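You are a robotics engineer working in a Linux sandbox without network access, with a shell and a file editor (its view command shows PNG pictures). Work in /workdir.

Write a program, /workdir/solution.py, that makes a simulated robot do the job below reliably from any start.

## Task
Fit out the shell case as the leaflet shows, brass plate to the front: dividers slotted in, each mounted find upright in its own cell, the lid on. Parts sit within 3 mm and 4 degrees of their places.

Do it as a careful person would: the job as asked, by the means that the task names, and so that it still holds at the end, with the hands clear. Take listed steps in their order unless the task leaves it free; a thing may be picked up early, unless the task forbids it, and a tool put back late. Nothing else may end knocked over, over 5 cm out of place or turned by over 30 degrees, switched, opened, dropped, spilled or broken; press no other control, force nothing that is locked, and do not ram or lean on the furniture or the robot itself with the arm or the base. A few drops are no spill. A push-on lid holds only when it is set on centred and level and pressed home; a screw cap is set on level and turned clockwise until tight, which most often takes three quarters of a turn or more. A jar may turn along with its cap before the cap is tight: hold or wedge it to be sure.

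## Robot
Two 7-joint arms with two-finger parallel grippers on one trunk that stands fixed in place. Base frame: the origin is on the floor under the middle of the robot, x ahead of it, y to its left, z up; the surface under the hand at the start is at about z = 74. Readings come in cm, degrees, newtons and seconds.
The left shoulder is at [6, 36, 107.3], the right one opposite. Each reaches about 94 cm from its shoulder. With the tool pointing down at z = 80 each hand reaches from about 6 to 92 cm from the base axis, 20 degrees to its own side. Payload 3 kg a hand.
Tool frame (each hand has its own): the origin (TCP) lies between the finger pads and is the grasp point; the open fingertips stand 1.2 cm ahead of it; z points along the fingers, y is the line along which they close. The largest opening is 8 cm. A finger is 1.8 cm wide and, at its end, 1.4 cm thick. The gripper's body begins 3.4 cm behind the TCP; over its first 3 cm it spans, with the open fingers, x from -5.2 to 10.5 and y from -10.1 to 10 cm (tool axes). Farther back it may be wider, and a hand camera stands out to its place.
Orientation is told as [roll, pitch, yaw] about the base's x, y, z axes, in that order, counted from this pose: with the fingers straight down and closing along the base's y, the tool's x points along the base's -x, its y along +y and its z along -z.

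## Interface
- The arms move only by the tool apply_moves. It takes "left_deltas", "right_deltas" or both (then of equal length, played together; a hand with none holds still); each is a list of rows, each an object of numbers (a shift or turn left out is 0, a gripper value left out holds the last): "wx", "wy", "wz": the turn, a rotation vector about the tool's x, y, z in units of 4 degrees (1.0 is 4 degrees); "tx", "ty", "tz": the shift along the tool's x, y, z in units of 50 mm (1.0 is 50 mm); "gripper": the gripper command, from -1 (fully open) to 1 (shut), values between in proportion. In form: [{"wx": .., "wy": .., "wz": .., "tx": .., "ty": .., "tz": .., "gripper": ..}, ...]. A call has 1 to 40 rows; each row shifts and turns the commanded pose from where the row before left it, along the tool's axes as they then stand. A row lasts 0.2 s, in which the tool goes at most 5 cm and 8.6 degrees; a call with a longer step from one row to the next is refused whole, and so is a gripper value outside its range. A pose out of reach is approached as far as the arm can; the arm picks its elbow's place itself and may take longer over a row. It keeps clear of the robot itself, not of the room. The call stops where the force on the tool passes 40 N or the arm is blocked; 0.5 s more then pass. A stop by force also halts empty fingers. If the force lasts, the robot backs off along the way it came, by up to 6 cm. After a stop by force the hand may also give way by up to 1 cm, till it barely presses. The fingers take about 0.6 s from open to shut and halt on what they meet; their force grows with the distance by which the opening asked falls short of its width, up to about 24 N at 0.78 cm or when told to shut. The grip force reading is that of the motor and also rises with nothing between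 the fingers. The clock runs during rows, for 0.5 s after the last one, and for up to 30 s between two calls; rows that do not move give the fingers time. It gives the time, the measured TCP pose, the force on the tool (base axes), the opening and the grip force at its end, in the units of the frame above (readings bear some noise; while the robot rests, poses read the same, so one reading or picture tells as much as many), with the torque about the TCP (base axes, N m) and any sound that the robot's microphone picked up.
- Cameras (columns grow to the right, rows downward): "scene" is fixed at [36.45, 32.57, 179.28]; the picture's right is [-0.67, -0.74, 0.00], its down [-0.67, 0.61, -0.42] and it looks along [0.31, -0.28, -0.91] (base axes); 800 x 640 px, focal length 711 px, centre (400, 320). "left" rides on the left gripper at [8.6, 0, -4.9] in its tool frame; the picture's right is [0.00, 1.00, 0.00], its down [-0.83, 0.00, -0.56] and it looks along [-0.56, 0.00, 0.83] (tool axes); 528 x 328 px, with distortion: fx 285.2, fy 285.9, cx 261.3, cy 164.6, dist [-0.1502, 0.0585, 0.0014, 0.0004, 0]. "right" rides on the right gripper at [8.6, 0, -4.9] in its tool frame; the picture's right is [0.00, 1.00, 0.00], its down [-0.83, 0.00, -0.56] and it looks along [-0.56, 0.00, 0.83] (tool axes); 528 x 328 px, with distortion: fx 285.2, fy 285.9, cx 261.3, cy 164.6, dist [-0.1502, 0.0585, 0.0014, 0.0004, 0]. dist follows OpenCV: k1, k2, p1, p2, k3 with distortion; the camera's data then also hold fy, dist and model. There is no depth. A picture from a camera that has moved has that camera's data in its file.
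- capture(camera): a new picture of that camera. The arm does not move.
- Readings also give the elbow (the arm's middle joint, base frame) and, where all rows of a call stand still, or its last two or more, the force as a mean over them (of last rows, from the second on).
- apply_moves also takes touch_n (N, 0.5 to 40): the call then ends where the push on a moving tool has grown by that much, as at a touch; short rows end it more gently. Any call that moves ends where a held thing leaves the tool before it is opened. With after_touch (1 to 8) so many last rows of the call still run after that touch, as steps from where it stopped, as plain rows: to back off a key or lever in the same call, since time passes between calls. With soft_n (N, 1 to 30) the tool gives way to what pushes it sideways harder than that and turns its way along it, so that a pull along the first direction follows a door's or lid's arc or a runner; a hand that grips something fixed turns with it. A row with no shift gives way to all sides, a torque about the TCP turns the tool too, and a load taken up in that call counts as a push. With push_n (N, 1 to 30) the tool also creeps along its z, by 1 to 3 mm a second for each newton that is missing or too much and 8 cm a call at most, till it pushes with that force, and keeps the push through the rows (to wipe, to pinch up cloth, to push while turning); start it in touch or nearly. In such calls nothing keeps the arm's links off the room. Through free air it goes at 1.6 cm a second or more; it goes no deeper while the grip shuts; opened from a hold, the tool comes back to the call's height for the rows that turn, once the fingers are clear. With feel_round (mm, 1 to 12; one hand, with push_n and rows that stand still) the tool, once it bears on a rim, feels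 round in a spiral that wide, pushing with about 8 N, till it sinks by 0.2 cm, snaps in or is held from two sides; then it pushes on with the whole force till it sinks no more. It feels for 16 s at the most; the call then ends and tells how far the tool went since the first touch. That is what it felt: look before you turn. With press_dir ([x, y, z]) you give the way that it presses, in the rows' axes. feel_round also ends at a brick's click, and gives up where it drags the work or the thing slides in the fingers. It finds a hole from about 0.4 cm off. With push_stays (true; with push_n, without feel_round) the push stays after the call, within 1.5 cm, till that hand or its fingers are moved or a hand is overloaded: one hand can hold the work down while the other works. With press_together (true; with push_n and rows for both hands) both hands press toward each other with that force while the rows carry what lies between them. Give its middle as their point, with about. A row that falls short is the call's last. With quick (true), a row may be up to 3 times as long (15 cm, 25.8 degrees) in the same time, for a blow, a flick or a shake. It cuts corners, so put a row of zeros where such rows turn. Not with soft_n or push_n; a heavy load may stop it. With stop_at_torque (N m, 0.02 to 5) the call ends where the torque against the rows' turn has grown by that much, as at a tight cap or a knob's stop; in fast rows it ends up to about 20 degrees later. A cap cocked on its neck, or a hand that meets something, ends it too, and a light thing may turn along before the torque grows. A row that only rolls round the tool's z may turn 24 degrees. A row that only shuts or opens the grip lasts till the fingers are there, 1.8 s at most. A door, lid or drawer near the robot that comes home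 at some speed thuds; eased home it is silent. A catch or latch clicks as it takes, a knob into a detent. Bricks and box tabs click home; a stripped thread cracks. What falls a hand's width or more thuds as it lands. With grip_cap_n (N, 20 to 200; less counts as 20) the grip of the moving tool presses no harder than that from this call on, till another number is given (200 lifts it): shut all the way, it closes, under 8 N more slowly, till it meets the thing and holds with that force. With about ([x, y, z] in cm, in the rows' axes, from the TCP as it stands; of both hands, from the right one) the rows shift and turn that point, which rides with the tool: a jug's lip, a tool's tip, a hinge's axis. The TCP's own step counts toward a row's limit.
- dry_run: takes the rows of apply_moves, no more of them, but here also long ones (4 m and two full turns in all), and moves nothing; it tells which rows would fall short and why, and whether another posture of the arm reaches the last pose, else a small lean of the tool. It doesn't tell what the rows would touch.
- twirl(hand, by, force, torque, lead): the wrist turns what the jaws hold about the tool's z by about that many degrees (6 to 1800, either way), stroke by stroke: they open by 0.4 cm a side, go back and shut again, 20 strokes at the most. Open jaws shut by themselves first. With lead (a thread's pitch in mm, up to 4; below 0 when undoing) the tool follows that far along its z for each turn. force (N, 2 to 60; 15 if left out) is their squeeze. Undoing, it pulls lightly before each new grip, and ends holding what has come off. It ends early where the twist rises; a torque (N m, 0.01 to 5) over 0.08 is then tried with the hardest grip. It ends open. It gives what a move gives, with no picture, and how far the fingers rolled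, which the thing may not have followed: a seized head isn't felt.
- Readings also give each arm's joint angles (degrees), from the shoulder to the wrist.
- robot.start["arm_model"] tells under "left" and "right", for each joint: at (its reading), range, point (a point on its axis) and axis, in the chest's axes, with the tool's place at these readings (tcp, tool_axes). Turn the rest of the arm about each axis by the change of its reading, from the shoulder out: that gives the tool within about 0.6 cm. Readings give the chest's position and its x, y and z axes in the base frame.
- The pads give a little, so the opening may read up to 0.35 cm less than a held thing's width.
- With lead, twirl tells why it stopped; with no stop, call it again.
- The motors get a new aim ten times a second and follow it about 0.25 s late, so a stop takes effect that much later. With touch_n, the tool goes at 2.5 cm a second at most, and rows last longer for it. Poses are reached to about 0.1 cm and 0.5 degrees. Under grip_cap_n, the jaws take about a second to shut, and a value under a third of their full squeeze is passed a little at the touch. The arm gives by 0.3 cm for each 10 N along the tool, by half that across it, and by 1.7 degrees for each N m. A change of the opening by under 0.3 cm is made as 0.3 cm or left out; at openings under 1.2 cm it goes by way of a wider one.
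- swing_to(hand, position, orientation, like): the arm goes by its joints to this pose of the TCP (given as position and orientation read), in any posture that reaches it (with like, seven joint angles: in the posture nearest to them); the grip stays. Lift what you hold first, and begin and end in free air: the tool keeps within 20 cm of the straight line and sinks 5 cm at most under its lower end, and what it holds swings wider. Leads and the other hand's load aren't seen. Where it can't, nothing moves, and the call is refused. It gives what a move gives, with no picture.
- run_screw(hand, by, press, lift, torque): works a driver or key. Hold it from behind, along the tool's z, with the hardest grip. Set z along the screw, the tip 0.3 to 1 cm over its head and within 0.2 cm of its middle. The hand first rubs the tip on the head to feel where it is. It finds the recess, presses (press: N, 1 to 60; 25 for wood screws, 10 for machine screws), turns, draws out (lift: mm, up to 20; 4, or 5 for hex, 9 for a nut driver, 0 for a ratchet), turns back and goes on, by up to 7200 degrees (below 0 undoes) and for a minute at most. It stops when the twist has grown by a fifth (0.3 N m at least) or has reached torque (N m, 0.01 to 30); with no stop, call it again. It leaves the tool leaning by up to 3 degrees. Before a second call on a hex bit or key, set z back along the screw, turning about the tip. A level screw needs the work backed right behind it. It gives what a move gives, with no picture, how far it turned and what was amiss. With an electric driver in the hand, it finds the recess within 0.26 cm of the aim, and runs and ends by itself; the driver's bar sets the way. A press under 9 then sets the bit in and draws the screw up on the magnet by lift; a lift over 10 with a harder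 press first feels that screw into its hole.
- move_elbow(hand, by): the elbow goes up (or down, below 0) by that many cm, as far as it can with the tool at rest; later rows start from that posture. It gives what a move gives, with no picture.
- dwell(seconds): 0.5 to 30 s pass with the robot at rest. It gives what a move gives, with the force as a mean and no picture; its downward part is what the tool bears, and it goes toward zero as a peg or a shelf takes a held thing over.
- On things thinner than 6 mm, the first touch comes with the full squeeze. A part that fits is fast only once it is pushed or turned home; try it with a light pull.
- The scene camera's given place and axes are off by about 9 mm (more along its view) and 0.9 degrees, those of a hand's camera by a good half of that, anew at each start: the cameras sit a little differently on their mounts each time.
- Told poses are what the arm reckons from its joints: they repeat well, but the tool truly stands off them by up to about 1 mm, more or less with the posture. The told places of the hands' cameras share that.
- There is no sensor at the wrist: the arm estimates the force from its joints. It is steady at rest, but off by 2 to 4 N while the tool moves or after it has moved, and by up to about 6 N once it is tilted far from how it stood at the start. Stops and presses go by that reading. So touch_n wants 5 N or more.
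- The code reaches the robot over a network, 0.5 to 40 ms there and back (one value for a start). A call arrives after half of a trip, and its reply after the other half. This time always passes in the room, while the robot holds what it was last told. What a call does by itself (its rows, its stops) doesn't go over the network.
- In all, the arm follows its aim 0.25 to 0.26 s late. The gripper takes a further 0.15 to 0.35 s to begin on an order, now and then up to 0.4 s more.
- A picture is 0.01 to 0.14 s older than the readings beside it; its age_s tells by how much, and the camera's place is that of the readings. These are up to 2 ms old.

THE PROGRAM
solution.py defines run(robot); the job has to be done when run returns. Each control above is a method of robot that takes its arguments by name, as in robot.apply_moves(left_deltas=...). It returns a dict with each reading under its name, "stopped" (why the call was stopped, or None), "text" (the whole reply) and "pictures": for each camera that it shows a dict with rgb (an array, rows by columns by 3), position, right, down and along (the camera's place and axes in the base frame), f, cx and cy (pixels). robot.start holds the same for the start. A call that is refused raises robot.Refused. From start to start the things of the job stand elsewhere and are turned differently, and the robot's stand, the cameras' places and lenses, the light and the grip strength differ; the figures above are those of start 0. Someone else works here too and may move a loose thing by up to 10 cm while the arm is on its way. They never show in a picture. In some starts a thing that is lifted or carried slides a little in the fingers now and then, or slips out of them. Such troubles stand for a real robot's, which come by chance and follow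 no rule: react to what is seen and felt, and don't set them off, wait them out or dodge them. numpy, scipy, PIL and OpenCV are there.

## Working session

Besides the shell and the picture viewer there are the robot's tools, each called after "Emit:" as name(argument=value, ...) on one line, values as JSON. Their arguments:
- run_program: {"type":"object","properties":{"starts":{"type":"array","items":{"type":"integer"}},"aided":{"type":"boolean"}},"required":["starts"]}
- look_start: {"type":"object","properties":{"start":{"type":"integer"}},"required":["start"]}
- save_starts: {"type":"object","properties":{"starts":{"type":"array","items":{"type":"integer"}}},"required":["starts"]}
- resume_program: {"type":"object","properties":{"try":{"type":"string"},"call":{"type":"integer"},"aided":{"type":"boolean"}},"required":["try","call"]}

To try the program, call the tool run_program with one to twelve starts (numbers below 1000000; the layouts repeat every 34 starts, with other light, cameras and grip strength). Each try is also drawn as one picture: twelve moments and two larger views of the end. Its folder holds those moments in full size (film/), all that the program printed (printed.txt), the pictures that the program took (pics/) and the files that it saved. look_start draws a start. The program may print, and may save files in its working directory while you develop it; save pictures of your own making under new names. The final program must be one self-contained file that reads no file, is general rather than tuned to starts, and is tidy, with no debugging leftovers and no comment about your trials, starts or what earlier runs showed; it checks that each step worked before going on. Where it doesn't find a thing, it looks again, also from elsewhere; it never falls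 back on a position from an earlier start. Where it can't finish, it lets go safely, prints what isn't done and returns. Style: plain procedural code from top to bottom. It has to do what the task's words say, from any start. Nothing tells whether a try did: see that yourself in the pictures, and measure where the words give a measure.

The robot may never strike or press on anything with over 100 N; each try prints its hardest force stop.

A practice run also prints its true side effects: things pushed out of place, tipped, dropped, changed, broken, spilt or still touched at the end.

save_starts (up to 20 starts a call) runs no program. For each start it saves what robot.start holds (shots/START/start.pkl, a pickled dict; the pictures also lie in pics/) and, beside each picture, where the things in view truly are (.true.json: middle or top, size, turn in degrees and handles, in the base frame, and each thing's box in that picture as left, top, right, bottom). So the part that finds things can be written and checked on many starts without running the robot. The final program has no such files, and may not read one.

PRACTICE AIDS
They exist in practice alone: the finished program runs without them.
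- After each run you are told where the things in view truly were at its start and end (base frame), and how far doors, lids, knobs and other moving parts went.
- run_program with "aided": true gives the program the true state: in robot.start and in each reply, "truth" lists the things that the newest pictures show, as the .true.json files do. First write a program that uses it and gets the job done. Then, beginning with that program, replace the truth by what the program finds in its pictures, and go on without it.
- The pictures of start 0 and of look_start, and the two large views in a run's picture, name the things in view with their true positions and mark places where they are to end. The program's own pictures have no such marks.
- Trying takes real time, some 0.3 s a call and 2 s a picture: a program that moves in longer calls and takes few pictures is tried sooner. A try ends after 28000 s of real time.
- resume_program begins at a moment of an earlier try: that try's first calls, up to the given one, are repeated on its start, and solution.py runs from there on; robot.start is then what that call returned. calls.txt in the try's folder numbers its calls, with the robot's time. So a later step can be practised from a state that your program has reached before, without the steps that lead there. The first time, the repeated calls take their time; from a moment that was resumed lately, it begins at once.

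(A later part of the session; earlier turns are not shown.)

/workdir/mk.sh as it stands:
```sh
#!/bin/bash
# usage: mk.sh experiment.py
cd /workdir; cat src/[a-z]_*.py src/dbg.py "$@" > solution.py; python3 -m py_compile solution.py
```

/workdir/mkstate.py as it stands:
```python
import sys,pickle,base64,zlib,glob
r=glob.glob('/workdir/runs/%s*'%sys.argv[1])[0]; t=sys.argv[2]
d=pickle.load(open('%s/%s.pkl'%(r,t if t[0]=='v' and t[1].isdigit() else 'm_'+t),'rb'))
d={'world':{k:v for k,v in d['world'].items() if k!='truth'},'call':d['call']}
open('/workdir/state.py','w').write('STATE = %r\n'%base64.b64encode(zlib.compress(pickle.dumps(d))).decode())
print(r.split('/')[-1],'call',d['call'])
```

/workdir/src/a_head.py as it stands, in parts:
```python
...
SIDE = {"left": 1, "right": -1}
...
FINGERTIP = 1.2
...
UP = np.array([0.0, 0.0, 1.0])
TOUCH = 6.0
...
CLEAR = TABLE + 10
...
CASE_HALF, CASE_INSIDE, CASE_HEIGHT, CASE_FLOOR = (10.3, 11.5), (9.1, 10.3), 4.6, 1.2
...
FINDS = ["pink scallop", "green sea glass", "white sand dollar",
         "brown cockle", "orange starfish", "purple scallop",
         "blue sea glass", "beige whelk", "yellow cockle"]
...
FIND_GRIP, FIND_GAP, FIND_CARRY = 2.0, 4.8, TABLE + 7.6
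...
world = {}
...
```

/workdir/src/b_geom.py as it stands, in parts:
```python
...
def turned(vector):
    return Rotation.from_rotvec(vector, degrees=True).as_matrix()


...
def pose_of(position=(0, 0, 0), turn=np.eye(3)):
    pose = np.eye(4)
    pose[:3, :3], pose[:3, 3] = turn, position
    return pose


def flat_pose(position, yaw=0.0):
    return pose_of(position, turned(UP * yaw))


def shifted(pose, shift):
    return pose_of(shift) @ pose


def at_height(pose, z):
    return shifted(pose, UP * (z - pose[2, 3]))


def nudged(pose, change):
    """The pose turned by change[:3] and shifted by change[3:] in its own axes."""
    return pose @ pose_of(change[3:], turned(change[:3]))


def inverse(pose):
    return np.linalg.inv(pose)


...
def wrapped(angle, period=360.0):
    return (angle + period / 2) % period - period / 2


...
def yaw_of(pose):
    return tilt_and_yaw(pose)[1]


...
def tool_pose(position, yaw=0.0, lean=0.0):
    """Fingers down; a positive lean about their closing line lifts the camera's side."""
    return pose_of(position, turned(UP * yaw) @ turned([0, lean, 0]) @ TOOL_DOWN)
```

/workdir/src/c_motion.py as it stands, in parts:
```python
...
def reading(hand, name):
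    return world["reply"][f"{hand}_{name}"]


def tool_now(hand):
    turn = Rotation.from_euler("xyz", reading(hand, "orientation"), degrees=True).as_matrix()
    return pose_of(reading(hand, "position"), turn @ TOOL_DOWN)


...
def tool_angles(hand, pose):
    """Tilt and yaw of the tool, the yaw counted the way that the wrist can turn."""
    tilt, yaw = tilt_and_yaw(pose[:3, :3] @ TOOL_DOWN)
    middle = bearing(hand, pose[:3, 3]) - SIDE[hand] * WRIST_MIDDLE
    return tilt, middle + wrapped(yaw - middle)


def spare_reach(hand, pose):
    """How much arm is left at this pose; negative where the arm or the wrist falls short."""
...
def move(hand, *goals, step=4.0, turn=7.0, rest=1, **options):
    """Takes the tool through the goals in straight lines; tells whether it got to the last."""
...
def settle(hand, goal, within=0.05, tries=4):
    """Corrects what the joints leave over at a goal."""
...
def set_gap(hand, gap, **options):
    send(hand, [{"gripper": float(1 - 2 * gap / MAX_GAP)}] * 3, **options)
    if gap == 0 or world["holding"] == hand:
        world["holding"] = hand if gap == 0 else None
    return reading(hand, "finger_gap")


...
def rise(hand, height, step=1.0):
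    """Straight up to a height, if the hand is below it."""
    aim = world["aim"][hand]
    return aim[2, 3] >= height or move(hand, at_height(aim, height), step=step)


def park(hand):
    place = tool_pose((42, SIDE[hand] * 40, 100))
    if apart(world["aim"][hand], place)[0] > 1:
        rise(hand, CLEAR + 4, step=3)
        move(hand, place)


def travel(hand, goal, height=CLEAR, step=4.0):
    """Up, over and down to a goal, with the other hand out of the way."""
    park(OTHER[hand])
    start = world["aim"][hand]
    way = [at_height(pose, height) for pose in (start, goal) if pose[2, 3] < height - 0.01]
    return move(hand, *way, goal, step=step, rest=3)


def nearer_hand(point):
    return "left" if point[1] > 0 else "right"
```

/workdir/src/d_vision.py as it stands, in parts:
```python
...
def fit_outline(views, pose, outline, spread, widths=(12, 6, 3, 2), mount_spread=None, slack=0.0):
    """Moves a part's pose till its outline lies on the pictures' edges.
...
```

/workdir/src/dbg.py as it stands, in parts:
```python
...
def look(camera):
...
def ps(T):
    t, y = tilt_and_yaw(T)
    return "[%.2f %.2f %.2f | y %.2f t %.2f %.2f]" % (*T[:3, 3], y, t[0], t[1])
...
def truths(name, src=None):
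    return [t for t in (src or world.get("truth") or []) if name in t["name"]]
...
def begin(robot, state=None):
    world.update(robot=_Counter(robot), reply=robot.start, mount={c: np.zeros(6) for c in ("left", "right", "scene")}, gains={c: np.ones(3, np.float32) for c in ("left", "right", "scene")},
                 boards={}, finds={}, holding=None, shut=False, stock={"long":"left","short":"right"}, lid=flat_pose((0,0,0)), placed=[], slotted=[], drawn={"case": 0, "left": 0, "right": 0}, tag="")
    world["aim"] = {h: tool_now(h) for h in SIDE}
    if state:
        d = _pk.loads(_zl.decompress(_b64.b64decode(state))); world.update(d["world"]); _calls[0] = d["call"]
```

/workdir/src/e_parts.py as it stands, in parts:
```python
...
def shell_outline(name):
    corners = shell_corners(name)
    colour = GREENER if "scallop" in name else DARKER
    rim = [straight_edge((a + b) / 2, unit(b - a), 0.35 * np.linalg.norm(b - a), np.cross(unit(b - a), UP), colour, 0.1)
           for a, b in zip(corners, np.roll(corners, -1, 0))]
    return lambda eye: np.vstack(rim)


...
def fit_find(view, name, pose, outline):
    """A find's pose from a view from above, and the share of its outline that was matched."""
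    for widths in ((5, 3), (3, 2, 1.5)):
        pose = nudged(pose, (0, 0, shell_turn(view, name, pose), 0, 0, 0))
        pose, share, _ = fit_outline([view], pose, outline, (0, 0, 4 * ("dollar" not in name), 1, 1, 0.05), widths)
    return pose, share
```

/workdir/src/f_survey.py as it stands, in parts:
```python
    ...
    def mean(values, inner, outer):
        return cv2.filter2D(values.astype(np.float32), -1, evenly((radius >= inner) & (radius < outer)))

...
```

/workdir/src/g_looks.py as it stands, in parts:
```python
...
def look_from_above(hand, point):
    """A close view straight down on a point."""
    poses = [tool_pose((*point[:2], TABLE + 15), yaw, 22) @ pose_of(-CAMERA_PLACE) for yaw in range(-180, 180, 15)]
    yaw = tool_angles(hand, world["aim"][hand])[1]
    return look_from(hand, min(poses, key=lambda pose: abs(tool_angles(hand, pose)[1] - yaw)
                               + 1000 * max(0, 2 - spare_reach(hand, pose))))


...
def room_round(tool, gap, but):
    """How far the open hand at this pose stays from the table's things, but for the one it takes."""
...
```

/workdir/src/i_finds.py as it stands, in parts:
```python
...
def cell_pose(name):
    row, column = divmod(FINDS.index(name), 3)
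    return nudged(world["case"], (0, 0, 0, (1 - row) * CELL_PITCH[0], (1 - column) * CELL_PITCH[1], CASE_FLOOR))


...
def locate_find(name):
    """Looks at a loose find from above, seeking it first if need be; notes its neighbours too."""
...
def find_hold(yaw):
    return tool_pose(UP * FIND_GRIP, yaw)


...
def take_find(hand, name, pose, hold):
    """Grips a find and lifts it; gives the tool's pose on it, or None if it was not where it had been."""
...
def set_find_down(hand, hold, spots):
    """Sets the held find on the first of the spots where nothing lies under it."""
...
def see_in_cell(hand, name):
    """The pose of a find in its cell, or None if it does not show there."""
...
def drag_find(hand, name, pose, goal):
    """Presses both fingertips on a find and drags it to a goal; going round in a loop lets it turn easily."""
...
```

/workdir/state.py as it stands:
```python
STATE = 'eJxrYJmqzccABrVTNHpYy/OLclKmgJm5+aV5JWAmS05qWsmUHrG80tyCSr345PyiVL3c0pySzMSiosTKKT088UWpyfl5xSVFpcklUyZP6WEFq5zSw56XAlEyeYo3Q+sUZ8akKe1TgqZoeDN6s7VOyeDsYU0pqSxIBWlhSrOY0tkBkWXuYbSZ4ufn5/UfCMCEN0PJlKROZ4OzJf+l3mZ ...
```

```bash
cd /workdir; python3 mkstate.py 028 placed; cat > e12.py <<'EOF'
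def run(robot):
    begin(robot, STATE)
    for name in FINDS:
        cell = cell_pose(name)
        hand = nearer_hand(cell[:3,3] - (0, 8, 0))
        pose = see_in_cell(hand, name)
        for change in ((0,0,9,0.25,0.2,0), None):
            if pose is None: break
            goal = cell_pose(name) if change is None else nudged(pose, change)
            drag_find(hand, name, pose, goal)
            new = see_in_cell(hand, name)
            if new is not None:
                print("RES", name, "asked", ps(inverse(pose) @ goal), "got", ps(inverse(pose) @ new))
            pose = new
    for h in SIDE: park(h)
EOF
./mk.sh state.py e12.py
```

```text
028_start0 call 626
```

Emit:
resume_program(try="028_start0", call=626, aided=true)

```text
start 0: the program ran to its end; ended at 1434 s after 250 calls; force stops 0; side effects: none; picture: runs/029_start0/film.png
truly, at the start (base frame, cm): long divider middle [81.1, 39.0, 76.1], turned -84.0 degrees; short divider middle [82.6, -18.5, 76.1], turned -90.0 degrees; long divider middle [85.9, 39.5, 76.1], turned -84.0 degrees; short divider middle [87.4, -18.5, 76.1], turned -90.0 degrees; mounted pink scallop middle [68.3, -26.3, 75.8], turned -90.0 degrees; mounted green sea glass middle [55.1, -14.5, 75.4], turned -27.0 degrees; mounted white sand dollar middle [77.3, -16.6, 75.7], turned 2.0 degrees; mounted brown cockle middle [56.9, -30.8, 75.9], turned 47.0 degrees; mounted orange starfish middle [76.7, -10.0, 75.8], turned -107.0 degrees; mounted purple scallop middle [60.4, -21.1, 75.8], turned -44.0 degrees; mounted blue sea glass middle [75.2, -24.9, 75.6], turned -112.0 degrees; mounted beige whelk middle [68.3, -10.7, 76.1], turned -44.0 degrees; mounted yellow cockle middle [68.3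, -18.5, 75.9], turned -113.0 degrees; glazed case lid middle [66.2, 37.4, 76.5], turned -84.0 degrees; mounted shell board middle [72.8, -18.5, 74.8], turned -90.0 degrees; shell case middle [73.8, 9.5, 76.3], turned -90.0 degrees
truly, at the end (base frame, cm): long divider middle [68.3, 9.4, 76.5], turned -90.0 degrees; short divider middle [65.2, 12.9, 76.5], turned -180.0 degrees; long divider middle [62.1, 9.4, 76.5], turned -90.0 degrees; short divider middle [65.2, 5.9, 76.5], turned -180.0 degrees; mounted pink scallop middle [71.6, 16.4, 76.2], turned -84.0 degrees; mounted green sea glass middle [71.4, 9.5, 76.0], turned -94.0 degrees; mounted white sand dollar middle [71.4, 2.4, 76.1], turned -18.0 degrees; mounted brown cockle middle [65.2, 16.3, 76.3], turned -95.0 degrees; mounted orange starfish middle [65.3, 9.4, 76.2], turned -93.0 degrees; mounted purple scallop middle [65.3, 2.2, 76.2], turned -79.0 degrees; mounted blue sea glass middle [59.0, 16.4, 76.0], turned -86.0 degrees; mounted beige whelk middle [59.0, 9.0, 76.5], turned -91.0 degrees; mounted yellow cockle middle [58.9, 2.3, 76.3], turned -93.0 degrees; glazed case lid middle [65.3, 37.3, 76.5], turned -84.0 degrees; case lid board middle [70.4, 37.8, 74.8], turned -84.0 degrees; mounted shell board middle [68.2, -18.5, 74.8], turned -90.0 degrees
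0 | y 9.00 t 0.00 0.00] got [0.25 0.45 0.00 | y 7.03 t 0.00 0.00]
   dragged tips 1.72 [1.6, 1.1, 4.7] [1.5, 0.2, 4.4] [0.06 0.04 0.22 | y -0.24 t 0.30 -0.10]
   check_case 21 [0.00 -0.03 0.00 | y -0.01 t 0.00 0.00] 0.94
   CELL blue sea glass 21 [0.02 -0.01 0.04 | y 3.95 t 0.00 0.00] score 1.78 share 0.97
      T mounted blue sea glass [59.0, 16.4, 76.0] 4.0 0
RES blue sea glass asked [-0.28 -0.32 -0.04 | y -7.01 t 0.00 0.00] got [-0.26 -0.36 -0.00 | y -3.07 t 0.00 0.00]
   check_case 22 [-0.00 0.04 0.00 | y 0.02 t 0.00 0.00] 0.94
   CELL beige whelk 22 [0.08 -0.18 -0.02 | y 1.17 t 0.00 0.00] score 0.83 share 0.93
      T mounted beige whelk [59.1, 9.3, 76.5] 1.0 0
   dragged tips 1.11 [1.0, -0.2, 6.3] [1.1, -2.1, 5.1] [0.06 -0.12 0.25 | y -0.13 t -0.20 -0.10]
   check_case 23 [-0.04 -0.00 0.00 | y -0.07 t 0.00 0.00] 0.77
   CELL beige whelk 23 [0.30 0.06 -0.01 | y 10.23 t 0.00 0.00] score 0.90 share 0.93
      T mounted beige whelk [59.3, 9.5, 76.5] 10.0 0
RES beige whelk asked [0.25 0.20 0.00 | y 9.00 t 0.00 0.00] got [0.19 0.25 0.01 | y 8.98 t 0.00 0.00]
   dragged tips 1.10 [0.4, 2.3, 6.8] [2.0, -3.0, 6.2] [0.10 -0.26 0.26 | y 0.22 t -0.10 -0.20]
   check_case 24 [0.01 0.02 0.00 | y 0.02 t 0.00 0.00] 0.91
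   CELL beige whelk 24 [0.04 -0.46 -0.01 | y -0.06 t 0.00 0.00] score 0.97 share 0.96
      T mounted beige whelk [59.0, 9.0, 76.5] -1.0 0
RES beige whelk asked [-0.31 -0.01 0.01 | y -10.23 t 0.00 0.00] got [-0.34 -0.45 0.00 | y -10.27 t 0.00 0.00]
   check_case 25 [0.00 -0.05 0.00 | y 0.01 t 0.00 0.00] 0.92
   CELL yellow cockle 25 [0.01 -0.06 -0.02 | y 0.63 t 0.00 0.00] score 1.28 share 1.00
      T mounted yellow cockle [59.0, 2.3, 76.3] 1.0 0
   dragged tips 2.04 [-0.1, -2.3, 6.6] [2.5, -2.2, 5.6] [0.06 -0.01 0.08 | y -0.33 t -0.10 -0.20]
   check_case 26 [-0.01 -0.01 0.00 | y 0.01 t 0.00 0.00] 0.83
   CELL yellow cockle 26 [0.05 0.02 -0.02 | y -0.83 t 0.00 0.00] score 1.27 share 1.00
      T mounted yellow cockle [59.0, 2.4, 76.3] -1.0 0
RES yellow cockle asked [0.25 0.20 0.00 | y 9.00 t 0.00 0.00] got [0.03 0.08 -0.00 | y -1.45 t 0.00 0.00]
   dragged tips 1.95 [0.6, -0.9, 5.8] [2.8, -1.6, 4.0] [0.06 -0.02 0.20 | y -0.41 t 0.10 -0.40]
   check_case 27 [-0.00 -0.02 0.00 | y -0.01 t 0.00 0.00] 0.81
   CELL yellow cockle 27 [-0.11 -0.15 0.01 | y -2.90 t 0.00 0.00] score 1.26 share 0.98
      T mounted yellow cockle [58.9, 2.3, 76.3] -3.0 0
RES yellow cockle asked [-0.05 -0.02 0.02 | y 0.83 t 0.00 0.00] got [-0.16 -0.20 0.02 | y -2.08 t 0.00 0.00]
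```

```bash
cd /workdir; grep -E "RES|dragged" runs/029*/printed.txt | cut -c1-170
```

```text
   dragged tips 1.96 [-0.7, 0.4, 5.2] [0.7, -1.7, 3.8] [-0.01 -0.08 0.18 | y -0.13 t -0.20 0.00]
RES pink scallop asked [0.25 0.20 0.00 | y 9.00 t 0.00 0.00] got [0.39 0.08 0.03 | y 5.01 t 0.00 0.00]
   dragged tips 1.95 [-0.4, 0.4, 5.7] [2.6, -0.3, 4.5] [0.06 0.01 0.20 | y -0.03 t -0.10 0.30]
RES pink scallop asked [-0.42 -0.02 0.00 | y -2.91 t 0.00 0.00] got [-0.13 -0.13 -0.00 | y 2.45 t 0.00 0.00]
   dragged tips 1.71 [-2.4, -0.5, 4.8] [0.5, -1.3, 4.2] [0.16 -0.01 0.22 | y 0.15 t -0.10 -0.20]
RES green sea glass asked [0.25 0.20 0.00 | y 9.00 t 0.00 0.00] got [0.39 0.20 0.00 | y 3.73 t 0.00 0.00]
   dragged tips 1.70 [0.4, -1.8, 5.1] [1.8, -1.1, 4.3] [0.17 -0.02 0.23 | y -0.12 t 0.30 -0.50]
RES green sea glass asked [-0.09 -0.01 -0.04 | y 6.25 t 0.00 0.00] got [-0.04 -0.05 -0.00 | y 3.04 t 0.00 0.00]
   dragged tips 1.68 [1.6, -1.0, 4.5] [2.1, -1.9, 4.5] [-0.04 -0.16 0.17 | y -0.16 t -0.40 -0.10]
RES white sand dollar asked [0.25 0.20 0.00 | y 9.00 t 0.00 0.00] got [0.25 0.06 -0.00 | y 2.52 t 0.00 0.00]
   dragged tips 1.60 [2.3, -1.8, 5.9] [2.9, -2.0, 5.3] [0.09 -0.04 0.24 | y 0.32 t 0.30 -0.10]
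RES white sand dollar asked [0.07 0.35 0.12 | y -1.00 t 0.00 0.00] got [0.07 0.27 0.00 | y -1.50 t 0.00 0.00]
   dragged tips 2.02 [0.1, -2.0, 4.1] [0.9, -1.2, 3.0] [0.05 -0.00 0.13 | y -0.05 t 0.20 -0.00]
RES brown cockle asked [0.25 0.20 0.00 | y 9.00 t 0.00 0.00] got [0.20 0.12 -0.01 | y -2.81 t 0.00 0.00]
   dragged tips 1.94 [0.6, 0.8, 5.0] [1.0, -0.9, 3.5] [0.19 -0.05 0.21 | y 0.17 t 0.20 -0.20]
RES brown cockle asked [-0.15 -0.01 -0.03 | y 3.68 t 0.00 0.00] got [-0.09 -0.11 0.00 | y -2.09 t 0.00 0.00]
   dragged tips 1.74 [1.4, 1.1, 4.6] [1.2, -1.5, 4.2] [-0.07 -0.01 0.19 | y 0.00 t -0.10 -0.00]
RES orange starfish asked [0.25 0.20 0.00 | y 9.00 t 0.00 0.00] got [0.05 0.14 0.02 | y -1.00 t 0.00 0.00]
   dragged tips 1.79 [-0.1, 0.5, 4.8] [0.1, -0.4, 2.5] [0.07 0.01 0.16 | y 0.30 t 0.20 -0.20]
RES orange starfish asked [0.08 -0.13 -0.00 | y 1.31 t 0.00 0.00] got [0.14 -0.18 0.00 | y -1.36 t 0.00 0.00]
   dragged tips 1.90 [0.3, -0.8, 6.6] [0.9, -1.4, 6.5] [0.02 -0.09 0.23 | y -0.13 t -0.00 -0.10]
RES purple scallop asked [0.25 0.20 0.00 | y 9.00 t 0.00 0.00] got [0.44 0.05 0.01 | y 4.83 t 0.00 0.00]
   dragged tips 1.90 [-0.2, -0.5, 4.5] [3.6, -1.9, 4.2] [0.11 -0.09 0.22 | y 0.27 t -0.30 -0.30]
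RES purple scallop asked [-0.25 0.02 0.01 | y -6.32 t 0.00 0.00] got [-0.21 -0.22 0.01 | y 4.47 t 0.00 0.00]
   dragged tips 1.70 [-0.8, -2.7, 4.1] [1.9, -1.4, 3.9] [0.12 0.08 0.21 | y -0.12 t 0.50 -0.30]
RES blue sea glass asked [0.25 0.20 0.00 | y 9.00 t 0.00 0.00] got [0.25 0.45 0.00 | y 7.03 t 0.00 0.00]
   dragged tips 1.72 [1.6, 1.1, 4.7] [1.5, 0.2, 4.4] [0.06 0.04 0.22 | y -0.24 t 0.30 -0.10]
RES blue sea glass asked [-0.28 -0.32 -0.04 | y -7.01 t 0.00 0.00] got [-0.26 -0.36 -0.00 | y -3.07 t 0.00 0.00]
   dragged tips 1.11 [1.0, -0.2, 6.3] [1.1, -2.1, 5.1] [0.06 -0.12 0.25 | y -0.13 t -0.20 -0.10]
RES beige whelk asked [0.25 0.20 0.00 | y 9.00 t 0.00 0.00] got [0.19 0.25 0.01 | y 8.98 t 0.00 0.00]
   dragged tips 1.10 [0.4, 2.3, 6.8] [2.0, -3.0, 6.2] [0.10 -0.26 0.26 | y 0.22 t -0.10 -0.20]
RES beige whelk asked [-0.31 -0.01 0.01 | y -10.23 t 0.00 0.00] got [-0.34 -0.45 0.00 | y -10.27 t 0.00 0.00]
   dragged tips 2.04 [-0.1, -2.3, 6.6] [2.5, -2.2, 5.6] [0.06 -0.01 0.08 | y -0.33 t -0.10 -0.20]
RES yellow cockle asked [0.25 0.20 0.00 | y 9.00 t 0.00 0.00] got [0.03 0.08 -0.00 | y -1.45 t 0.00 0.00]
   dragged tips 1.95 [0.6, -0.9, 5.8] [2.8, -1.6, 4.0] [0.06 -0.02 0.20 | y -0.41 t 0.10 -0.40]
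RES yellow cockle asked [-0.05 -0.02 0.02 | y 0.83 t 0.00 0.00] got [-0.16 -0.20 0.02 | y -2.08 t 0.00 0.00]
```

```bash
cd /workdir
python3 mkstate.py 016 drawn; cat > e13.py <<'EOF'
def tpose(hand, name, z):
    look(hand); t = truths(name)[0]
    return flat_pose(t["centre"][:2] + [z], t["yaw"] + 90), t
def run(robot):
    begin(robot, STATE)
    hand = "right"
    world["lid"] = flat_pose((66, 37.4, 74.8))
    CONF = {"A": (0.8, 3.86, 0.4), "B": (0.8, 4.4, 0.4), "C": (0.42, 3.86, 0.25), "D": (0.6, 3.86, 0.2), "E": (0.6, 4.4, 0.2)}
    rng = np.random.default_rng(1)
    for k, name in enumerate(("green sea glass", "white sand dollar", "yellow cockle")):
        pose = locate_find(name)
        hold = min([find_hold(y) for y in range(0, 360, 10) if room_round(pose @ find_hold(y), FIND_GAP, name) > 0.5 and spare_reach(hand, pose @ find_hold(y)) > 1], key=lambda h: abs(tool_angles(hand, pose @ h)[1]))
        hold = take_find(hand, name, pose, hold)
        home = nudged(world["case"], (0, 0, 0, 3 - 3.5 * k, 5 - 5 * k, CASE_FLOOR))
        spot = flat_pose(home[:3, 3], yaw_of(pose))
        set_find_down(hand, hold, [spot]); del world["finds"][name]; world["placed"].append(name)
        yaw = 38
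        travel(hand, tool_pose(spot[:3, 3] + UP * 5.0, yaw))
        pose, t = tpose(hand, name, 75.2)
        for rep in range(8):
            for key, (h, g, o) in CONF.items():
                grip = tool_pose(pose[:3, 3] + UP * (2.4 - o), yaw)
                set_gap(hand, 4.8)
                move(hand, at_height(grip, 79), grip, step=1); settle(hand, grip)
                gap = set_gap(hand, 0)
                hold = inverse(pose) @ tool_now(hand)
                goal = tool_pose(home[:3, 3] + UP * (2.4 - o + h) + np.r_[rng.uniform(-.2, .2, 2), 0], yaw)
                move(hand, at_height(grip, 79), at_height(goal, 79), goal, step=1); settle(hand, goal)
                want = tool_now(hand) @ inverse(hold)
                g2 = set_gap(hand, g)
                rise(hand, 80.2, step=1)
                pose, t = tpose(hand, name, 75.2)
                d = turned(-UP * yaw) @ (pose - want)[:3, 3]
                print("DROP", key, name.split()[0], "%.2f %.2f %.1f" % (d[0], d[1], wrapped(yaw_of(pose) - yaw_of(want))), gap, g2, t["tilt"])
        rise(hand, CLEAR)
    print("\n" * 60)
EOF
./mk.sh state.py e13.py
```

```text
016_start0 call 70
```

Emit:
resume_program(try="016_start0", call=70, aided=true)

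```text
start 0: the program ran to its end; ended at 2000 s after 1628 calls; force stops 3, the hardest at 40 N; side effects: none; picture: runs/030_start0/film.png
truly, at the start (base frame, cm): long divider middle [81.1, 39.0, 76.1], turned -84.0 degrees; short divider middle [82.6, -18.5, 76.1], turned -90.0 degrees; long divider middle [85.9, 39.5, 76.1], turned -84.0 degrees; short divider middle [87.4, -18.5, 76.1], turned -90.0 degrees; mounted pink scallop middle [68.3, -26.3, 75.8], turned -90.0 degrees; mounted green sea glass middle [55.1, -14.5, 75.4], turned -27.0 degrees; mounted white sand dollar middle [77.3, -16.6, 75.7], turned 2.0 degrees; mounted brown cockle middle [56.9, -30.8, 75.9], turned 47.0 degrees; mounted orange starfish middle [76.7, -10.0, 75.8], turned -107.0 degrees; mounted purple scallop middle [60.4, -21.1, 75.8], turned -44.0 degrees; mounted blue sea glass middle [75.2, -24.9, 75.6], turned -112.0 degrees; mounted beige whelk middle [68.3, -10.7, 76.1], turned -44.0 degrees; mounted yellow cockle middle [68.3, -18.5, 75.9], turned -113.0 degrees; glazed case lid middle [66.2, 37.4, 76.5], turned -84.0 degrees; mounted shell board middle [72.8, -18.5, 74.8], turned -90.0 degrees; shell case middle [73.8, 9.5, 76.3], turned -90.0 degrees
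truly, at the end (base frame, cm): long divider middle [81.1, 39.0, 76.1], turned -84.0 degrees; short divider middle [82.6, -18.5, 76.1], turned -90.0 degrees; long divider middle [85.9, 39.5, 76.1], turned -84.0 degrees; short divider middle [87.4, -18.5, 76.1], turned -90.0 degrees; mounted pink scallop middle [68.3, -26.3, 75.8], turned -90.0 degrees; mounted green sea glass middle [68.3, 14.6, 76.0], turned 27.0 degrees; mounted white sand dollar middle [64.9, 9.2, 76.1], turned 11.0 degrees; mounted brown cockle middle [56.9, -30.8, 75.9], turned 47.0 degrees; mounted orange starfish middle [76.7, -10.0, 75.8], turned -107.0 degrees; mounted blue sea glass middle [75.2, -24.9, 75.6], turned -112.0 degrees; mounted beige whelk middle [60.3, -14.2, 76.1], turned -44.0 degrees; mounted yellow cockle middle [61.5, 4.0, 76.3], turned -151.0 degrees; glazed case lid middle [66.2, 37.4, 76.5], turned -84.0 degrees; shell case middle [65.2, 9.5, 76.3], turned -90.0 degrees; mounted shell board middle [72.8, -18.5, 74.8], turned -90.0 degrees; case lid board middle [71.4, 38.0, 74.8], turned -84.0 degrees
0.14 1.0 3.59 3.87 0
DROP B white 0.01 0.05 0.0 3.59 4.38 0
DROP C white 0.27 0.00 0.0 3.56 3.87 0
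DROP D white -0.03 -0.09 -0.0 3.15 3.85 0
DROP E white 0.01 0.05 1.0 3.15 4.44 0
DROP A white 0.03 0.08 0.0 3.59 3.87 0
DROP B white -0.29 0.05 -1.0 3.59 4.38 0
DROP C white 0.07 -0.04 0.0 3.15 3.85 0
DROP D white -0.08 -0.23 0.0 3.56 3.87 0
DROP E white 0.12 -0.49 0.2 3.15 4.44 0
   measure yellow cockle 87 [68.24 -18.59 74.77 | y -22.86 t 0.00 0.00] 1.0 off -12.5
   hover 88 [-0.01 0.06 0.00 | y -0.00 t 0.00 0.00] 0.69
   gripped right t=1427 [68.27 -18.56 76.82 | y -2.90 t -0.20 0.01] F [0.9, -1.8, 1.5] gap 3.56 24.1  
   set down right t=1435 [61.10 4.43 77.21 | y -3.00 t 0.02 0.30] F [1.2, -1.1, 2.2] gap 3.56 23.8 stopped in row 17 (right hand): the force on the tool change 
DROP A yellow -0.72 0.09 0.0 3.59 3.87 0
DROP B yellow 0.07 -0.18 0.0 3.59 4.38 0
DROP C yellow 0.10 -0.15 -1.0 3.59 3.87 0
DROP D yellow 0.03 -0.90 -11.0 3.56 3.89 0
DROP E yellow 0.08 0.22 -7.0 3.15 4.44 0
DROP A yellow 0.16 0.11 0.0 3.59 3.87 0
DROP B yellow -0.01 0.09 -0.0 3.59 4.38 0
DROP C yellow -0.07 -0.03 -1.0 3.56 3.87 0
DROP D yellow -0.01 0.52 1.0 3.1 3.81 0
DROP E yellow -0.04 0.53 0.0 3.12 4.42 0
DROP A yellow -0.03 0.19 0.0 3.59 3.87 0
DROP B yellow 0.02 0.04 0.0 3.59 4.38 0
DROP C yellow -0.03 0.02 0.0 3.56 3.87 0
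DROP D yellow -0.12 0.28 -1.0 2.66 3.87 0
DROP E yellow -0.04 0.34 0.0 3.1 4.4 0
DROP A yellow -0.02 -0.00 0.0 3.59 3.87 0
DROP B yellow 0.44 0.18 1.0 3.59 4.38 0
DROP C yellow -0.09 0.24 -0.1 3.1 3.89 0
DROP D yellow 0.10 -0.59 -9.8 3.61 3.94 0
DROP E yellow -0.11 -0.00 0.1 2.68 4.38 0
DROP A yellow -0.15 0.10 -1.0 3.56 3.87 0
DROP B yellow 0.02 -0.05 0.0 3.56 4.38 0
DROP C yellow -0.10 -0.38 -8.0 3.19 3.89 0
DROP D yellow -0.00 0.26 3.7 3.15 3.85 0
DROP E yellow 0.10 0.08 -1.9 2.75 4.36 0
DROP A yellow -0.01 0.05 -1.0 3.59 3.87 0
DROP B yellow -0.06 -0.08 0.0 3.59 4.38 0
DROP C yellow 0.04 0.02 0.0 3.56 3.87 0
DROP D yellow -0.06 0.10 2.0 2.75 3.85 0
DROP E yellow 0.05 -0.36 -3.0 3.19 4.4 0
DROP A yellow -0.05 0.14 0.0 3.59 3.87 0
DROP B yellow 0.04 0.23 0.0 3.59 4.38 0
DROP C yellow 0.05 -0.15 0.0 3.56 3.87 0
DROP D yellow -0.19 0.64 0.5 3.15 3.85 0
DROP E yellow -0.37 -0.06 -1.0 3.19 4.38 0
DROP A yellow 0.17 -0.22 0.0 3.59 3.87 0
DROP B yellow -0.03 0.01 0.0 3.59 4.38 0
DROP C yellow -0.04 -0.05 0.0 3.56 3.87 0
DROP D yellow 0.22 -0.02 3.3 2.75 3.85 0
DROP E yellow 0.08 -0.18 -1.5 3.19 4.38 0
```

```bash
cd /workdir; cat > dstat.py <<'EOF'
import sys,glob,numpy as np,collections
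L=[l.split() for l in open(glob.glob('runs/%s*/printed.txt'%sys.argv[1])[0]) if l.startswith('DROP')]
D=collections.defaultdict(list)
for l in L: D[l[1]].append([float(x) for x in l[3:7]])
for k,a in sorted(D.items()):
    a=np.array(a); n=len(a); a=a[a[:,3]>3.4]
    if not len(a): print(k,n,'none'); continue
    r=np.hypot(a[:,0],a[:,1])
    print(k,'n',n,'good grips',len(a),'mean',a[:,:3].mean(0).round(2),'r:',' '.join('%.2f'%x for x in np.sort(r)[::-1][:12]),'med %.2f'%np.median(r),'yaw',np.sort(np.abs(a[:,2]))[::-1][:5])
EOF
python3 dstat.py 030; grep -n -i "stop" runs/030*/calls.txt | head -8 | cut -c1-220
```

```text
A n 24 good grips 24 mean [-0.06  0.03  0.07] r: 0.73 0.73 0.44 0.33 0.31 0.28 0.26 0.19 0.19 0.18 0.15 0.15 med 0.14 yaw [3.  1.2 1.  1.  1. ]
B n 24 good grips 24 mean [ 0.02  0.01 -0.06] r: 0.48 0.36 0.29 0.23 0.23 0.23 0.23 0.22 0.19 0.18 0.17 0.17 med 0.15 yaw [1.5 1.  1.  1.  1. ]
C n 24 good grips 15 mean [ 0.03 -0.03 -0.09] r: 0.31 0.27 0.24 0.20 0.18 0.16 0.12 0.10 0.08 0.08 0.06 0.05 med 0.10 yaw [1.  1.  1.  0.5 0.1]
D n 24 good grips 7 mean [-0.01 -0.25 -3.01] r: 0.90 0.60 0.31 0.24 0.22 0.06 0.06 med 0.24 yaw [11.   9.8  0.7  0.5  0.1]
E n 24 good grips 1 mean [-0.03  0.31  0.1 ] r: 0.31 med 0.31 yaw [0.1]
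```

```bash
cd /workdir
cat > e14.py <<'EOF'
def tpose(hand, name, z):
    look(hand); t = truths(name)[0]
    return flat_pose(t["centre"][:2] + [z], t["yaw"] + 90), t
def run(robot):
    begin(robot, STATE)
    hand = "right"
    world["lid"] = flat_pose((66, 37.4, 74.8))
    CONF = {"a05": (5, 1.6, 0.4, 0), "a10": (10, 1.6, 0.4, 0), "a18": (18, 1.6, 0.4, 0), "a28": (28, 1.6, 0.4, 0), "L": (0, 1.35, 0.25, 3.68)}
    rng = np.random.default_rng(1)
    for k, name in enumerate(("green sea glass", "white sand dollar", "yellow cockle")):
        pose = locate_find(name)
        hold = min([find_hold(y) for y in range(0, 360, 10) if room_round(pose @ find_hold(y), FIND_GAP, name) > 0.5 and spare_reach(hand, pose @ find_hold(y)) > 1], key=lambda h: abs(tool_angles(hand, pose @ h)[1]))
        hold = take_find(hand, name, pose, hold)
        home = nudged(world["case"], (0, 0, 0, 0, 5 - 5 * k, CASE_FLOOR))
        spot = flat_pose(home[:3, 3], yaw_of(pose))
        set_find_down(hand, hold, [spot]); del world["finds"][name]; world["placed"].append(name)
        yaw = 90
        yaw = 0 if k == 1 else 20
        travel(hand, tool_pose(spot[:3, 3] + UP * 5.0, yaw))
        pose, t = tpose(hand, name, 75.2)
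        for rep in range(7):
            for key, (lean, tips, o, shut) in CONF.items():
                grip = tool_pose(pose[:3, 3] + UP * (1.2 - o), yaw, lean) @ pose_of((0, 0, -FINGERTIP))
                set_gap(hand, 4.8)
                move(hand, at_height(grip, 79), grip, step=1); settle(hand, grip)
                gap = set_gap(hand, shut)
                hold = inverse(pose) @ tool_now(hand)
                goal = tool_pose(home[:3, 3] + UP * (tips + FINGERTIP) + np.r_[rng.uniform(-.2, .2, 2), 0], yaw)
                move(hand, at_height(grip, 79), at_height(goal, 79), goal, step=1); settle(hand, goal)
                want = tool_now(hand) @ inverse(hold) @ pose_of(UP * (1.2 - o))
                g2 = set_gap(hand, 3.86 if shut == 0 else 3.98)
                rise(hand, 80.2, step=1)
                pose, t = tpose(hand, name, 75.2)
                d = turned(-UP * yaw) @ (pose - want)[:3, 3]
                print("DROP", key, name.split()[0], "%.2f %.2f %.1f" % (d[0], d[1], wrapped(yaw_of(pose) - yaw_of(want))), gap, g2, t["tilt"])
        hold = take_find(hand, name, pose, tool_pose(UP * 2, yaw - yaw_of(pose)))
        if hold is not None: set_find_down(hand, hold, [flat_pose((60 + 5 * k, -8 - 28, 74), yaw_of(pose))])
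        rise(hand, CLEAR)
    print("\n" * 2500)
EOF
./mk.sh state.py e14.py
```

```text
(no output)
```

Emit:
resume_program(try="016_start0", call=70, aided=true)

```text
start 0: the program ran to its end; ended at 1860 s after 1508 calls; force stops 1, the hardest at 40 N; side effects: none; picture: runs/031_start0/film.png
truly, at the start (base frame, cm): long divider middle [81.1, 39.0, 76.1], turned -84.0 degrees; short divider middle [82.6, -18.5, 76.1], turned -90.0 degrees; long divider middle [85.9, 39.5, 76.1], turned -84.0 degrees; short divider middle [87.4, -18.5, 76.1], turned -90.0 degrees; mounted pink scallop middle [68.3, -26.3, 75.8], turned -90.0 degrees; mounted green sea glass middle [55.1, -14.5, 75.4], turned -27.0 degrees; mounted white sand dollar middle [77.3, -16.6, 75.7], turned 2.0 degrees; mounted brown cockle middle [56.9, -30.8, 75.9], turned 47.0 degrees; mounted orange starfish middle [76.7, -10.0, 75.8], turned -107.0 degrees; mounted purple scallop middle [60.4, -21.1, 75.8], turned -44.0 degrees; mounted blue sea glass middle [75.2, -24.9, 75.6], turned -112.0 degrees; mounted beige whelk middle [68.3, -10.7, 76.1], turned -44.0 degrees; mounted yellow cockle middle [68.3, -18.5, 75.9], turned -113.0 degrees; glazed case lid middle [66.2, 37.4, 76.5], turned -84.0 degrees; mounted shell board middle [72.8, -18.5, 74.8], turned -90.0 degrees; shell case middle [73.8, 9.5, 76.3], turned -90.0 degrees
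truly, at the end (base frame, cm): long divider middle [81.1, 39.0, 76.1], turned -84.0 degrees; short divider middle [82.6, -18.5, 76.1], turned -90.0 degrees; long divider middle [85.9, 39.5, 76.1], turned -84.0 degrees; short divider middle [87.4, -18.5, 76.1], turned -90.0 degrees; mounted pink scallop middle [62.7, -28.7, 75.8], turned -87.0 degrees; mounted green sea glass middle [59.9, -36.1, 74.8], turned -7.0 degrees; mounted white sand dollar middle [64.8, -36.0, 74.9], turned 10.0 degrees; mounted brown cockle middle [56.9, -30.8, 75.9], turned 47.0 degrees; mounted orange starfish middle [76.7, -10.0, 75.8], turned -107.0 degrees; mounted purple scallop middle [60.4, -21.1, 75.8], turned -44.0 degrees; mounted blue sea glass middle [75.2, -24.9, 75.6], turned -112.0 degrees; mounted beige whelk middle [68.3, -10.7, 76.1], turned -44.0 degrees; mounted yellow cockle middle [70.0, -36.0, 75.1], turned -117.0 degrees; glazed case lid middle [66.2, 37.4, 76.5], turned -84.0 degrees; mounted shell board middle [72.8, -18.5, 74.8], turned -90.0 degrees; case lid board middle [71.4, 38.0, 74.8], turned -84.0 degrees
```

```bash
cd /workdir; cat > dstat2.py <<'EOF'
import sys,glob,numpy as np,collections
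L=[l.split() for l in open(glob.glob('runs/%s*/printed.txt'%sys.argv[1])[0]) if l.startswith('DROP')]
D=collections.defaultdict(list)
for l in L: D[l[1],l[2]].append([float(x) for x in l[3:7]])
for k,a in sorted(D.items()):
    print(*k,' | '.join(('%.2f %.2f %.0f'%tuple(x[:3])+('' if x[3]>3.4 else ' g%.1f'%x[3])) for x in a))
EOF
python3 dstat2.py 031; grep -n "40" runs/031*/calls.txt | grep -i -E "stop|force" | head -5 | cut -c1-250; sed -n 100,103p runs/031*/calls.txt | cut -c1-200
```

```text
L green -0.01 0.77 -0 | -0.57 0.34 0 | 0.84 -0.02 0 | 0.33 0.25 1 | 0.55 -0.43 0 | -0.12 0.38 -0 | 0.51 0.09 0
L white 0.40 -1.03 2 | 0.57 -0.02 2 | 0.27 0.11 -0 | -1.17 0.19 3 | 0.18 -0.06 1 | 0.43 0.73 0 | 0.41 0.07 0
L yellow -0.24 0.17 0 | 0.28 -0.26 -1 | 0.11 -0.17 -1 | 0.31 0.05 -1 | 0.07 -0.19 -4 | 0.74 -0.19 1 | 0.42 0.05 1
a05 green -0.07 0.04 0 | -0.26 0.10 -1 | -0.35 -0.02 0 | -0.18 0.05 0 | -0.32 0.02 -1 | -0.03 0.08 -0 | 0.13 0.06 -0
a05 white -0.04 -0.04 -0 | -0.13 0.10 -2 | 0.44 0.02 0 | 0.05 0.01 1 | 0.06 -0.19 -0 | -0.09 -0.06 -1 | -0.12 0.12 0
a05 yellow 0.21 0.05 0 | -0.19 -0.18 -1 | -0.41 0.14 0 | -0.28 -0.10 -0 | -0.23 0.09 -0 | -0.24 -0.09 -1 | -0.36 -0.11 -1
a10 green -0.41 -0.12 0 g0.0 | -1.03 -0.02 16 g1.9 | 0.15 -0.23 1 | -0.17 -0.11 -0 | 0.01 -0.10 1 | -0.55 -0.19 0 g0.0 | 0.05 -0.10 1
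a10 white 0.10 -0.03 1 | 0.20 0.00 -1 | -0.02 0.13 1 | 0.08 0.06 0 | 0.02 0.05 -0 | 0.01 0.09 3 | -0.09 -0.08 -0
a10 yellow -0.18 0.15 -1 | 0.22 0.25 1 | -0.14 0.27 1 | -0.13 0.24 1 | -0.27 0.13 -0 | 0.06 0.03 -1 | -0.17 -0.22 -1
a18 green -0.61 0.27 0 g0.0 | -0.72 0.19 -0 g0.0 | -0.48 0.09 -0 g0.0 | -0.36 -0.10 0 g0.0 | -0.64 -0.22 0 g0.0 | -0.43 0.31 -0 g0.0 | -0.45 0.04 0 g0.0
a18 white 0.19 -0.17 -0 | 0.32 -0.14 2 | 0.37 0.17 0 | -1.69 -0.09 -4 g0.0 | 0.15 -0.14 -1 | 0.39 -0.05 1 | 0.24 -0.22 0
a18 yellow 0.09 0.11 1 | 0.26 0.11 2 | 0.12 0.20 0 | 0.53 0.18 2 | 0.46 0.00 0 | 0.48 -0.12 -1 | 0.44 0.16 0
a28 green -0.75 0.17 -0 g0.0 | -0.66 -0.02 -0 g0.0 | -0.21 -0.12 0 g0.0 | -0.17 -0.13 -0 g0.0 | -0.45 -0.33 -0 g0.0 | -0.89 -0.20 -0 g0.0 | -0.34 -0.30 0 g0.0
a28 white -0.60 -1.31 0 g0.0 | -0.44 0.02 -0 g0.0 | -0.70 -0.16 0 g0.0 | -1.73 -0.24 -0 g0.0 | -0.90 -0.60 -0 g0.0 | -0.72 0.36 0 g0.0 | -0.98 -0.58 0 g0.0
a28 yellow -1.02 -1.59 -0 g0.0 | -0.58 -0.24 -0 g0.0 | -0.90 -0.26 -1 g0.0 | -0.56 -0.28 0 g0.0 | -1.01 -0.43 0 g0.0 | -0.52 -0.21 -1 g0.0 | -0.82 -0.23 -0 g0.0
100 173.5 s apply_moves
101 174.2 s apply_moves
102 175.0 s apply_moves
103 175.7 s apply_moves
```

```bash
cd /workdir
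ls runs/016*/ | grep -v "^v0" ; ls runs/016*/v0* | tail -1; tail -2 runs/016*/calls.txt; tail -5 runs/016*/printed.txt | cut -c1-200; grep MARK runs/016*/printed.txt
```

```text
calls.txt
film
film.png
m_drawn.pkl
m_surveyed.pkl
m_tidied.pkl
pics
printed.txt
solution.py
runs/016_start0/v071.pkl
376 570.0 s apply_moves
377 573.6 s apply_moves
   opened right t=562 [58.96 2.55 78.08 | y 38.10 t 0.03 0.28] F [0.0, -2.3, 1.4] gap 4.05 0.1  
   check_case 71 [0.01 -0.09 0.00 | y 0.10 t 0.00 0.00] 0.95 [0.   0.   0.08 0.01 0.01 0.  ]
RESULT yellow cockle [-0.02 0.05 -0.00 | y -0.23 t 0.00 0.00] 0.88
      T mounted yellow cockle [58.9, 2.5, 76.3] 0.0 0
      T shell case [65.1, 9.6, 76.3] 1.0 0
MARK surveyed call 32 t=52
MARK tidied call 48 t=87
MARK drawn call 70 t=127
```

```bash
cd /workdir; python3 mkstate.py 016 v071; cat > e15.py <<'EOF'
def press_drag(hand, pose, goal, gap, yaw):
    hold = tool_pose(UP * 5.0, yaw)
    set_gap(hand, gap if gap else 0.0001)
    travel(hand, pose @ hold, 81)
    move(hand, shifted(pose @ hold, -0.9 * UP), step=0.3, touch_n=TOUCH)
    settle(hand, shifted(pose @ hold, -0.9 * UP))
    move(hand, shifted(world["aim"][hand], -2.1 * UP), step=0.1, touch_n=TOUCH)
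    touch = tool_now(hand)
    move(hand, shifted(world["aim"][hand], -0.3 * UP), step=0.15)
    f0 = reading(hand, "wrist_force")
    start = tool_now(hand)
    end = goal @ inverse(pose) @ start
    end = at_height(end, start[2, 3])
    z = world["aim"][hand][2, 3]
    move(hand, at_height(goal @ inverse(pose) @ world["aim"][hand], z), step=0.06, turn=1.5, rest=2)
    for _ in range(4):
        now = tool_now(hand); e = (end - now)[:3, 3] * (1, 1, 0); dy = wrapped(tool_angles(hand, end)[1] - tool_angles(hand, now)[1])
        if np.linalg.norm(e) < 0.03 and abs(dy) < 0.3: break
        move(hand, shifted(world["aim"][hand], 0.7 * e) @ pose_of((0, 0, 0), turned((0, 0, -0.7 * dy))))
    now = tool_now(hand)
    info = "tips %.2f f %.0f %.0f lag %.2f off %s" % (touch[2, 3] - 1.2 - 75.2, f0[2], reading(hand, "wrist_force")[2], np.linalg.norm((now - end)[:2, 3]), (inverse(pose) @ start)[:2, 3])
    move(hand, shifted(world["aim"][hand], 0.8 * UP), step=0.15)
    rise(hand, 81)
    return info
def nadir(hand, name, pose):
    view = look_from_above(hand, pose[:3, 3])
    pose = fit_outline([view], pose, shell_outline(name), (0, 0, 0.01, 1, 1, 0), (10, 6))[0] if "glass" not in name else fit_outline([view], pose, shell_outline(name), (0, 0, 4, 1, 1, 0), (10, 6))[0]
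    pose, share = fit_find(view, name, pose, shell_outline(name))
    return flat_pose((*pose[:2, 3], 75.2), yaw_of(pose)), share
def run(robot):
    begin(robot, STATE)
    rng = np.random.default_rng(2)
    hand = "right"
    for name, gaps in (("brown cockle", (0, 2.5, 3.0)), ("purple scallop", (0, 2.6, 3.2)), ("white sand dollar", (0, 2.2, 2.8)), ("blue sea glass", (0, 2.2, 2.6))):
        pose, share = nadir(hand, name, cell_pose(name))
        for gap in gaps:
            a = rng.uniform(0, 6.28)
            for k in range(6):
                if k < 4:
                    b = a + (0, np.pi, np.pi / 2, -np.pi / 2)[k]; ch = (0, 0, 0, 0.35 * np.cos(b), 0.35 * np.sin(b), 0)
                else: ch = (0, 0, 8 * (1 if k == 4 else -1), 0, 0, 0)
                goal = nudged(pose, ch)
                info = press_drag(hand, pose, goal, gap, 0)
                new, share = nadir(hand, name, goal)
                e = inverse(goal) @ new
                print("PD", name.split()[1][:4], gap, "ask %.2f %.2f %.0f" % (ch[3], ch[4], ch[2]), "err %.2f %.2f %.1f" % (e[0, 3], e[1, 3], yaw_of(e)), "sh %.1f" % share, info)
                pose = new
    print("\n" * 2500)
EOF
./mk.sh state.py e15.py
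```

```text
016_start0 call 375
```

Emit:
resume_program(try="016_start0", call=375, aided=false)

```text
start 0: the program ran to its end; ended at 2523 s after 1222 calls; force stops 0; side effects: none; picture: runs/032_start0/film.png
truly, at the start (base frame, cm): long divider middle [81.1, 39.0, 76.1], turned -84.0 degrees; short divider middle [82.6, -18.5, 76.1], turned -90.0 degrees; long divider middle [85.9, 39.5, 76.1], turned -84.0 degrees; short divider middle [87.4, -18.5, 76.1], turned -90.0 degrees; mounted pink scallop middle [68.3, -26.3, 75.8], turned -90.0 degrees; mounted green sea glass middle [55.1, -14.5, 75.4], turned -27.0 degrees; mounted white sand dollar middle [77.3, -16.6, 75.7], turned 2.0 degrees; mounted brown cockle middle [56.9, -30.8, 75.9], turned 47.0 degrees; mounted orange starfish middle [76.7, -10.0, 75.8], turned -107.0 degrees; mounted purple scallop middle [60.4, -21.1, 75.8], turned -44.0 degrees; mounted blue sea glass middle [75.2, -24.9, 75.6], turned -112.0 degrees; mounted beige whelk middle [68.3, -10.7, 76.1], turned -44.0 degrees; mounted yellow cockle middle [68.3, -18.5, 75.9], turned -113.0 degrees; glazed case lid middle [66.2, 37.4, 76.5], turned -84.0 degrees; mounted shell board middle [72.8, -18.5, 74.8], turned -90.0 degrees; shell case middle [73.8, 9.5, 76.3], turned -90.0 degrees
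truly, at the end (base frame, cm): long divider middle [81.1, 39.0, 76.1], turned -84.0 degrees; short divider middle [82.6, -18.5, 76.1], turned -90.0 degrees; long divider middle [85.9, 39.5, 76.1], turned -84.0 degrees; short divider middle [87.4, -18.5, 76.1], turned -90.0 degrees; mounted pink scallop middle [71.4, 16.2, 76.2], turned -88.0 degrees; mounted green sea glass middle [71.3, 9.3, 76.0], turned -94.0 degrees; mounted white sand dollar middle [71.0, 2.3, 76.1], turned -21.0 degrees; mounted brown cockle middle [65.4, 14.1, 76.1], turned -163.0 degrees; mounted orange starfish middle [65.0, 8.9, 76.2], turned -94.0 degrees; mounted purple scallop middle [65.6, 1.7, 76.2], turned -85.0 degrees; mounted blue sea glass middle [58.0, 15.0, 76.0], turned -85.0 degrees; mounted beige whelk middle [59.1, 9.1, 76.5], turned -89.0 degrees; mounted yellow cockle middle [59.2, 2.1, 76.3], turned -89.0 degrees; glazed case lid middle [66.2, 37.4, 76.5], turned -84.0 degrees; shell case middle [65.3, 9.2, 76.3], turned -89.0 degrees; case lid board middle [71.4, 38.0, 74.8], turned -84.0 degrees
```

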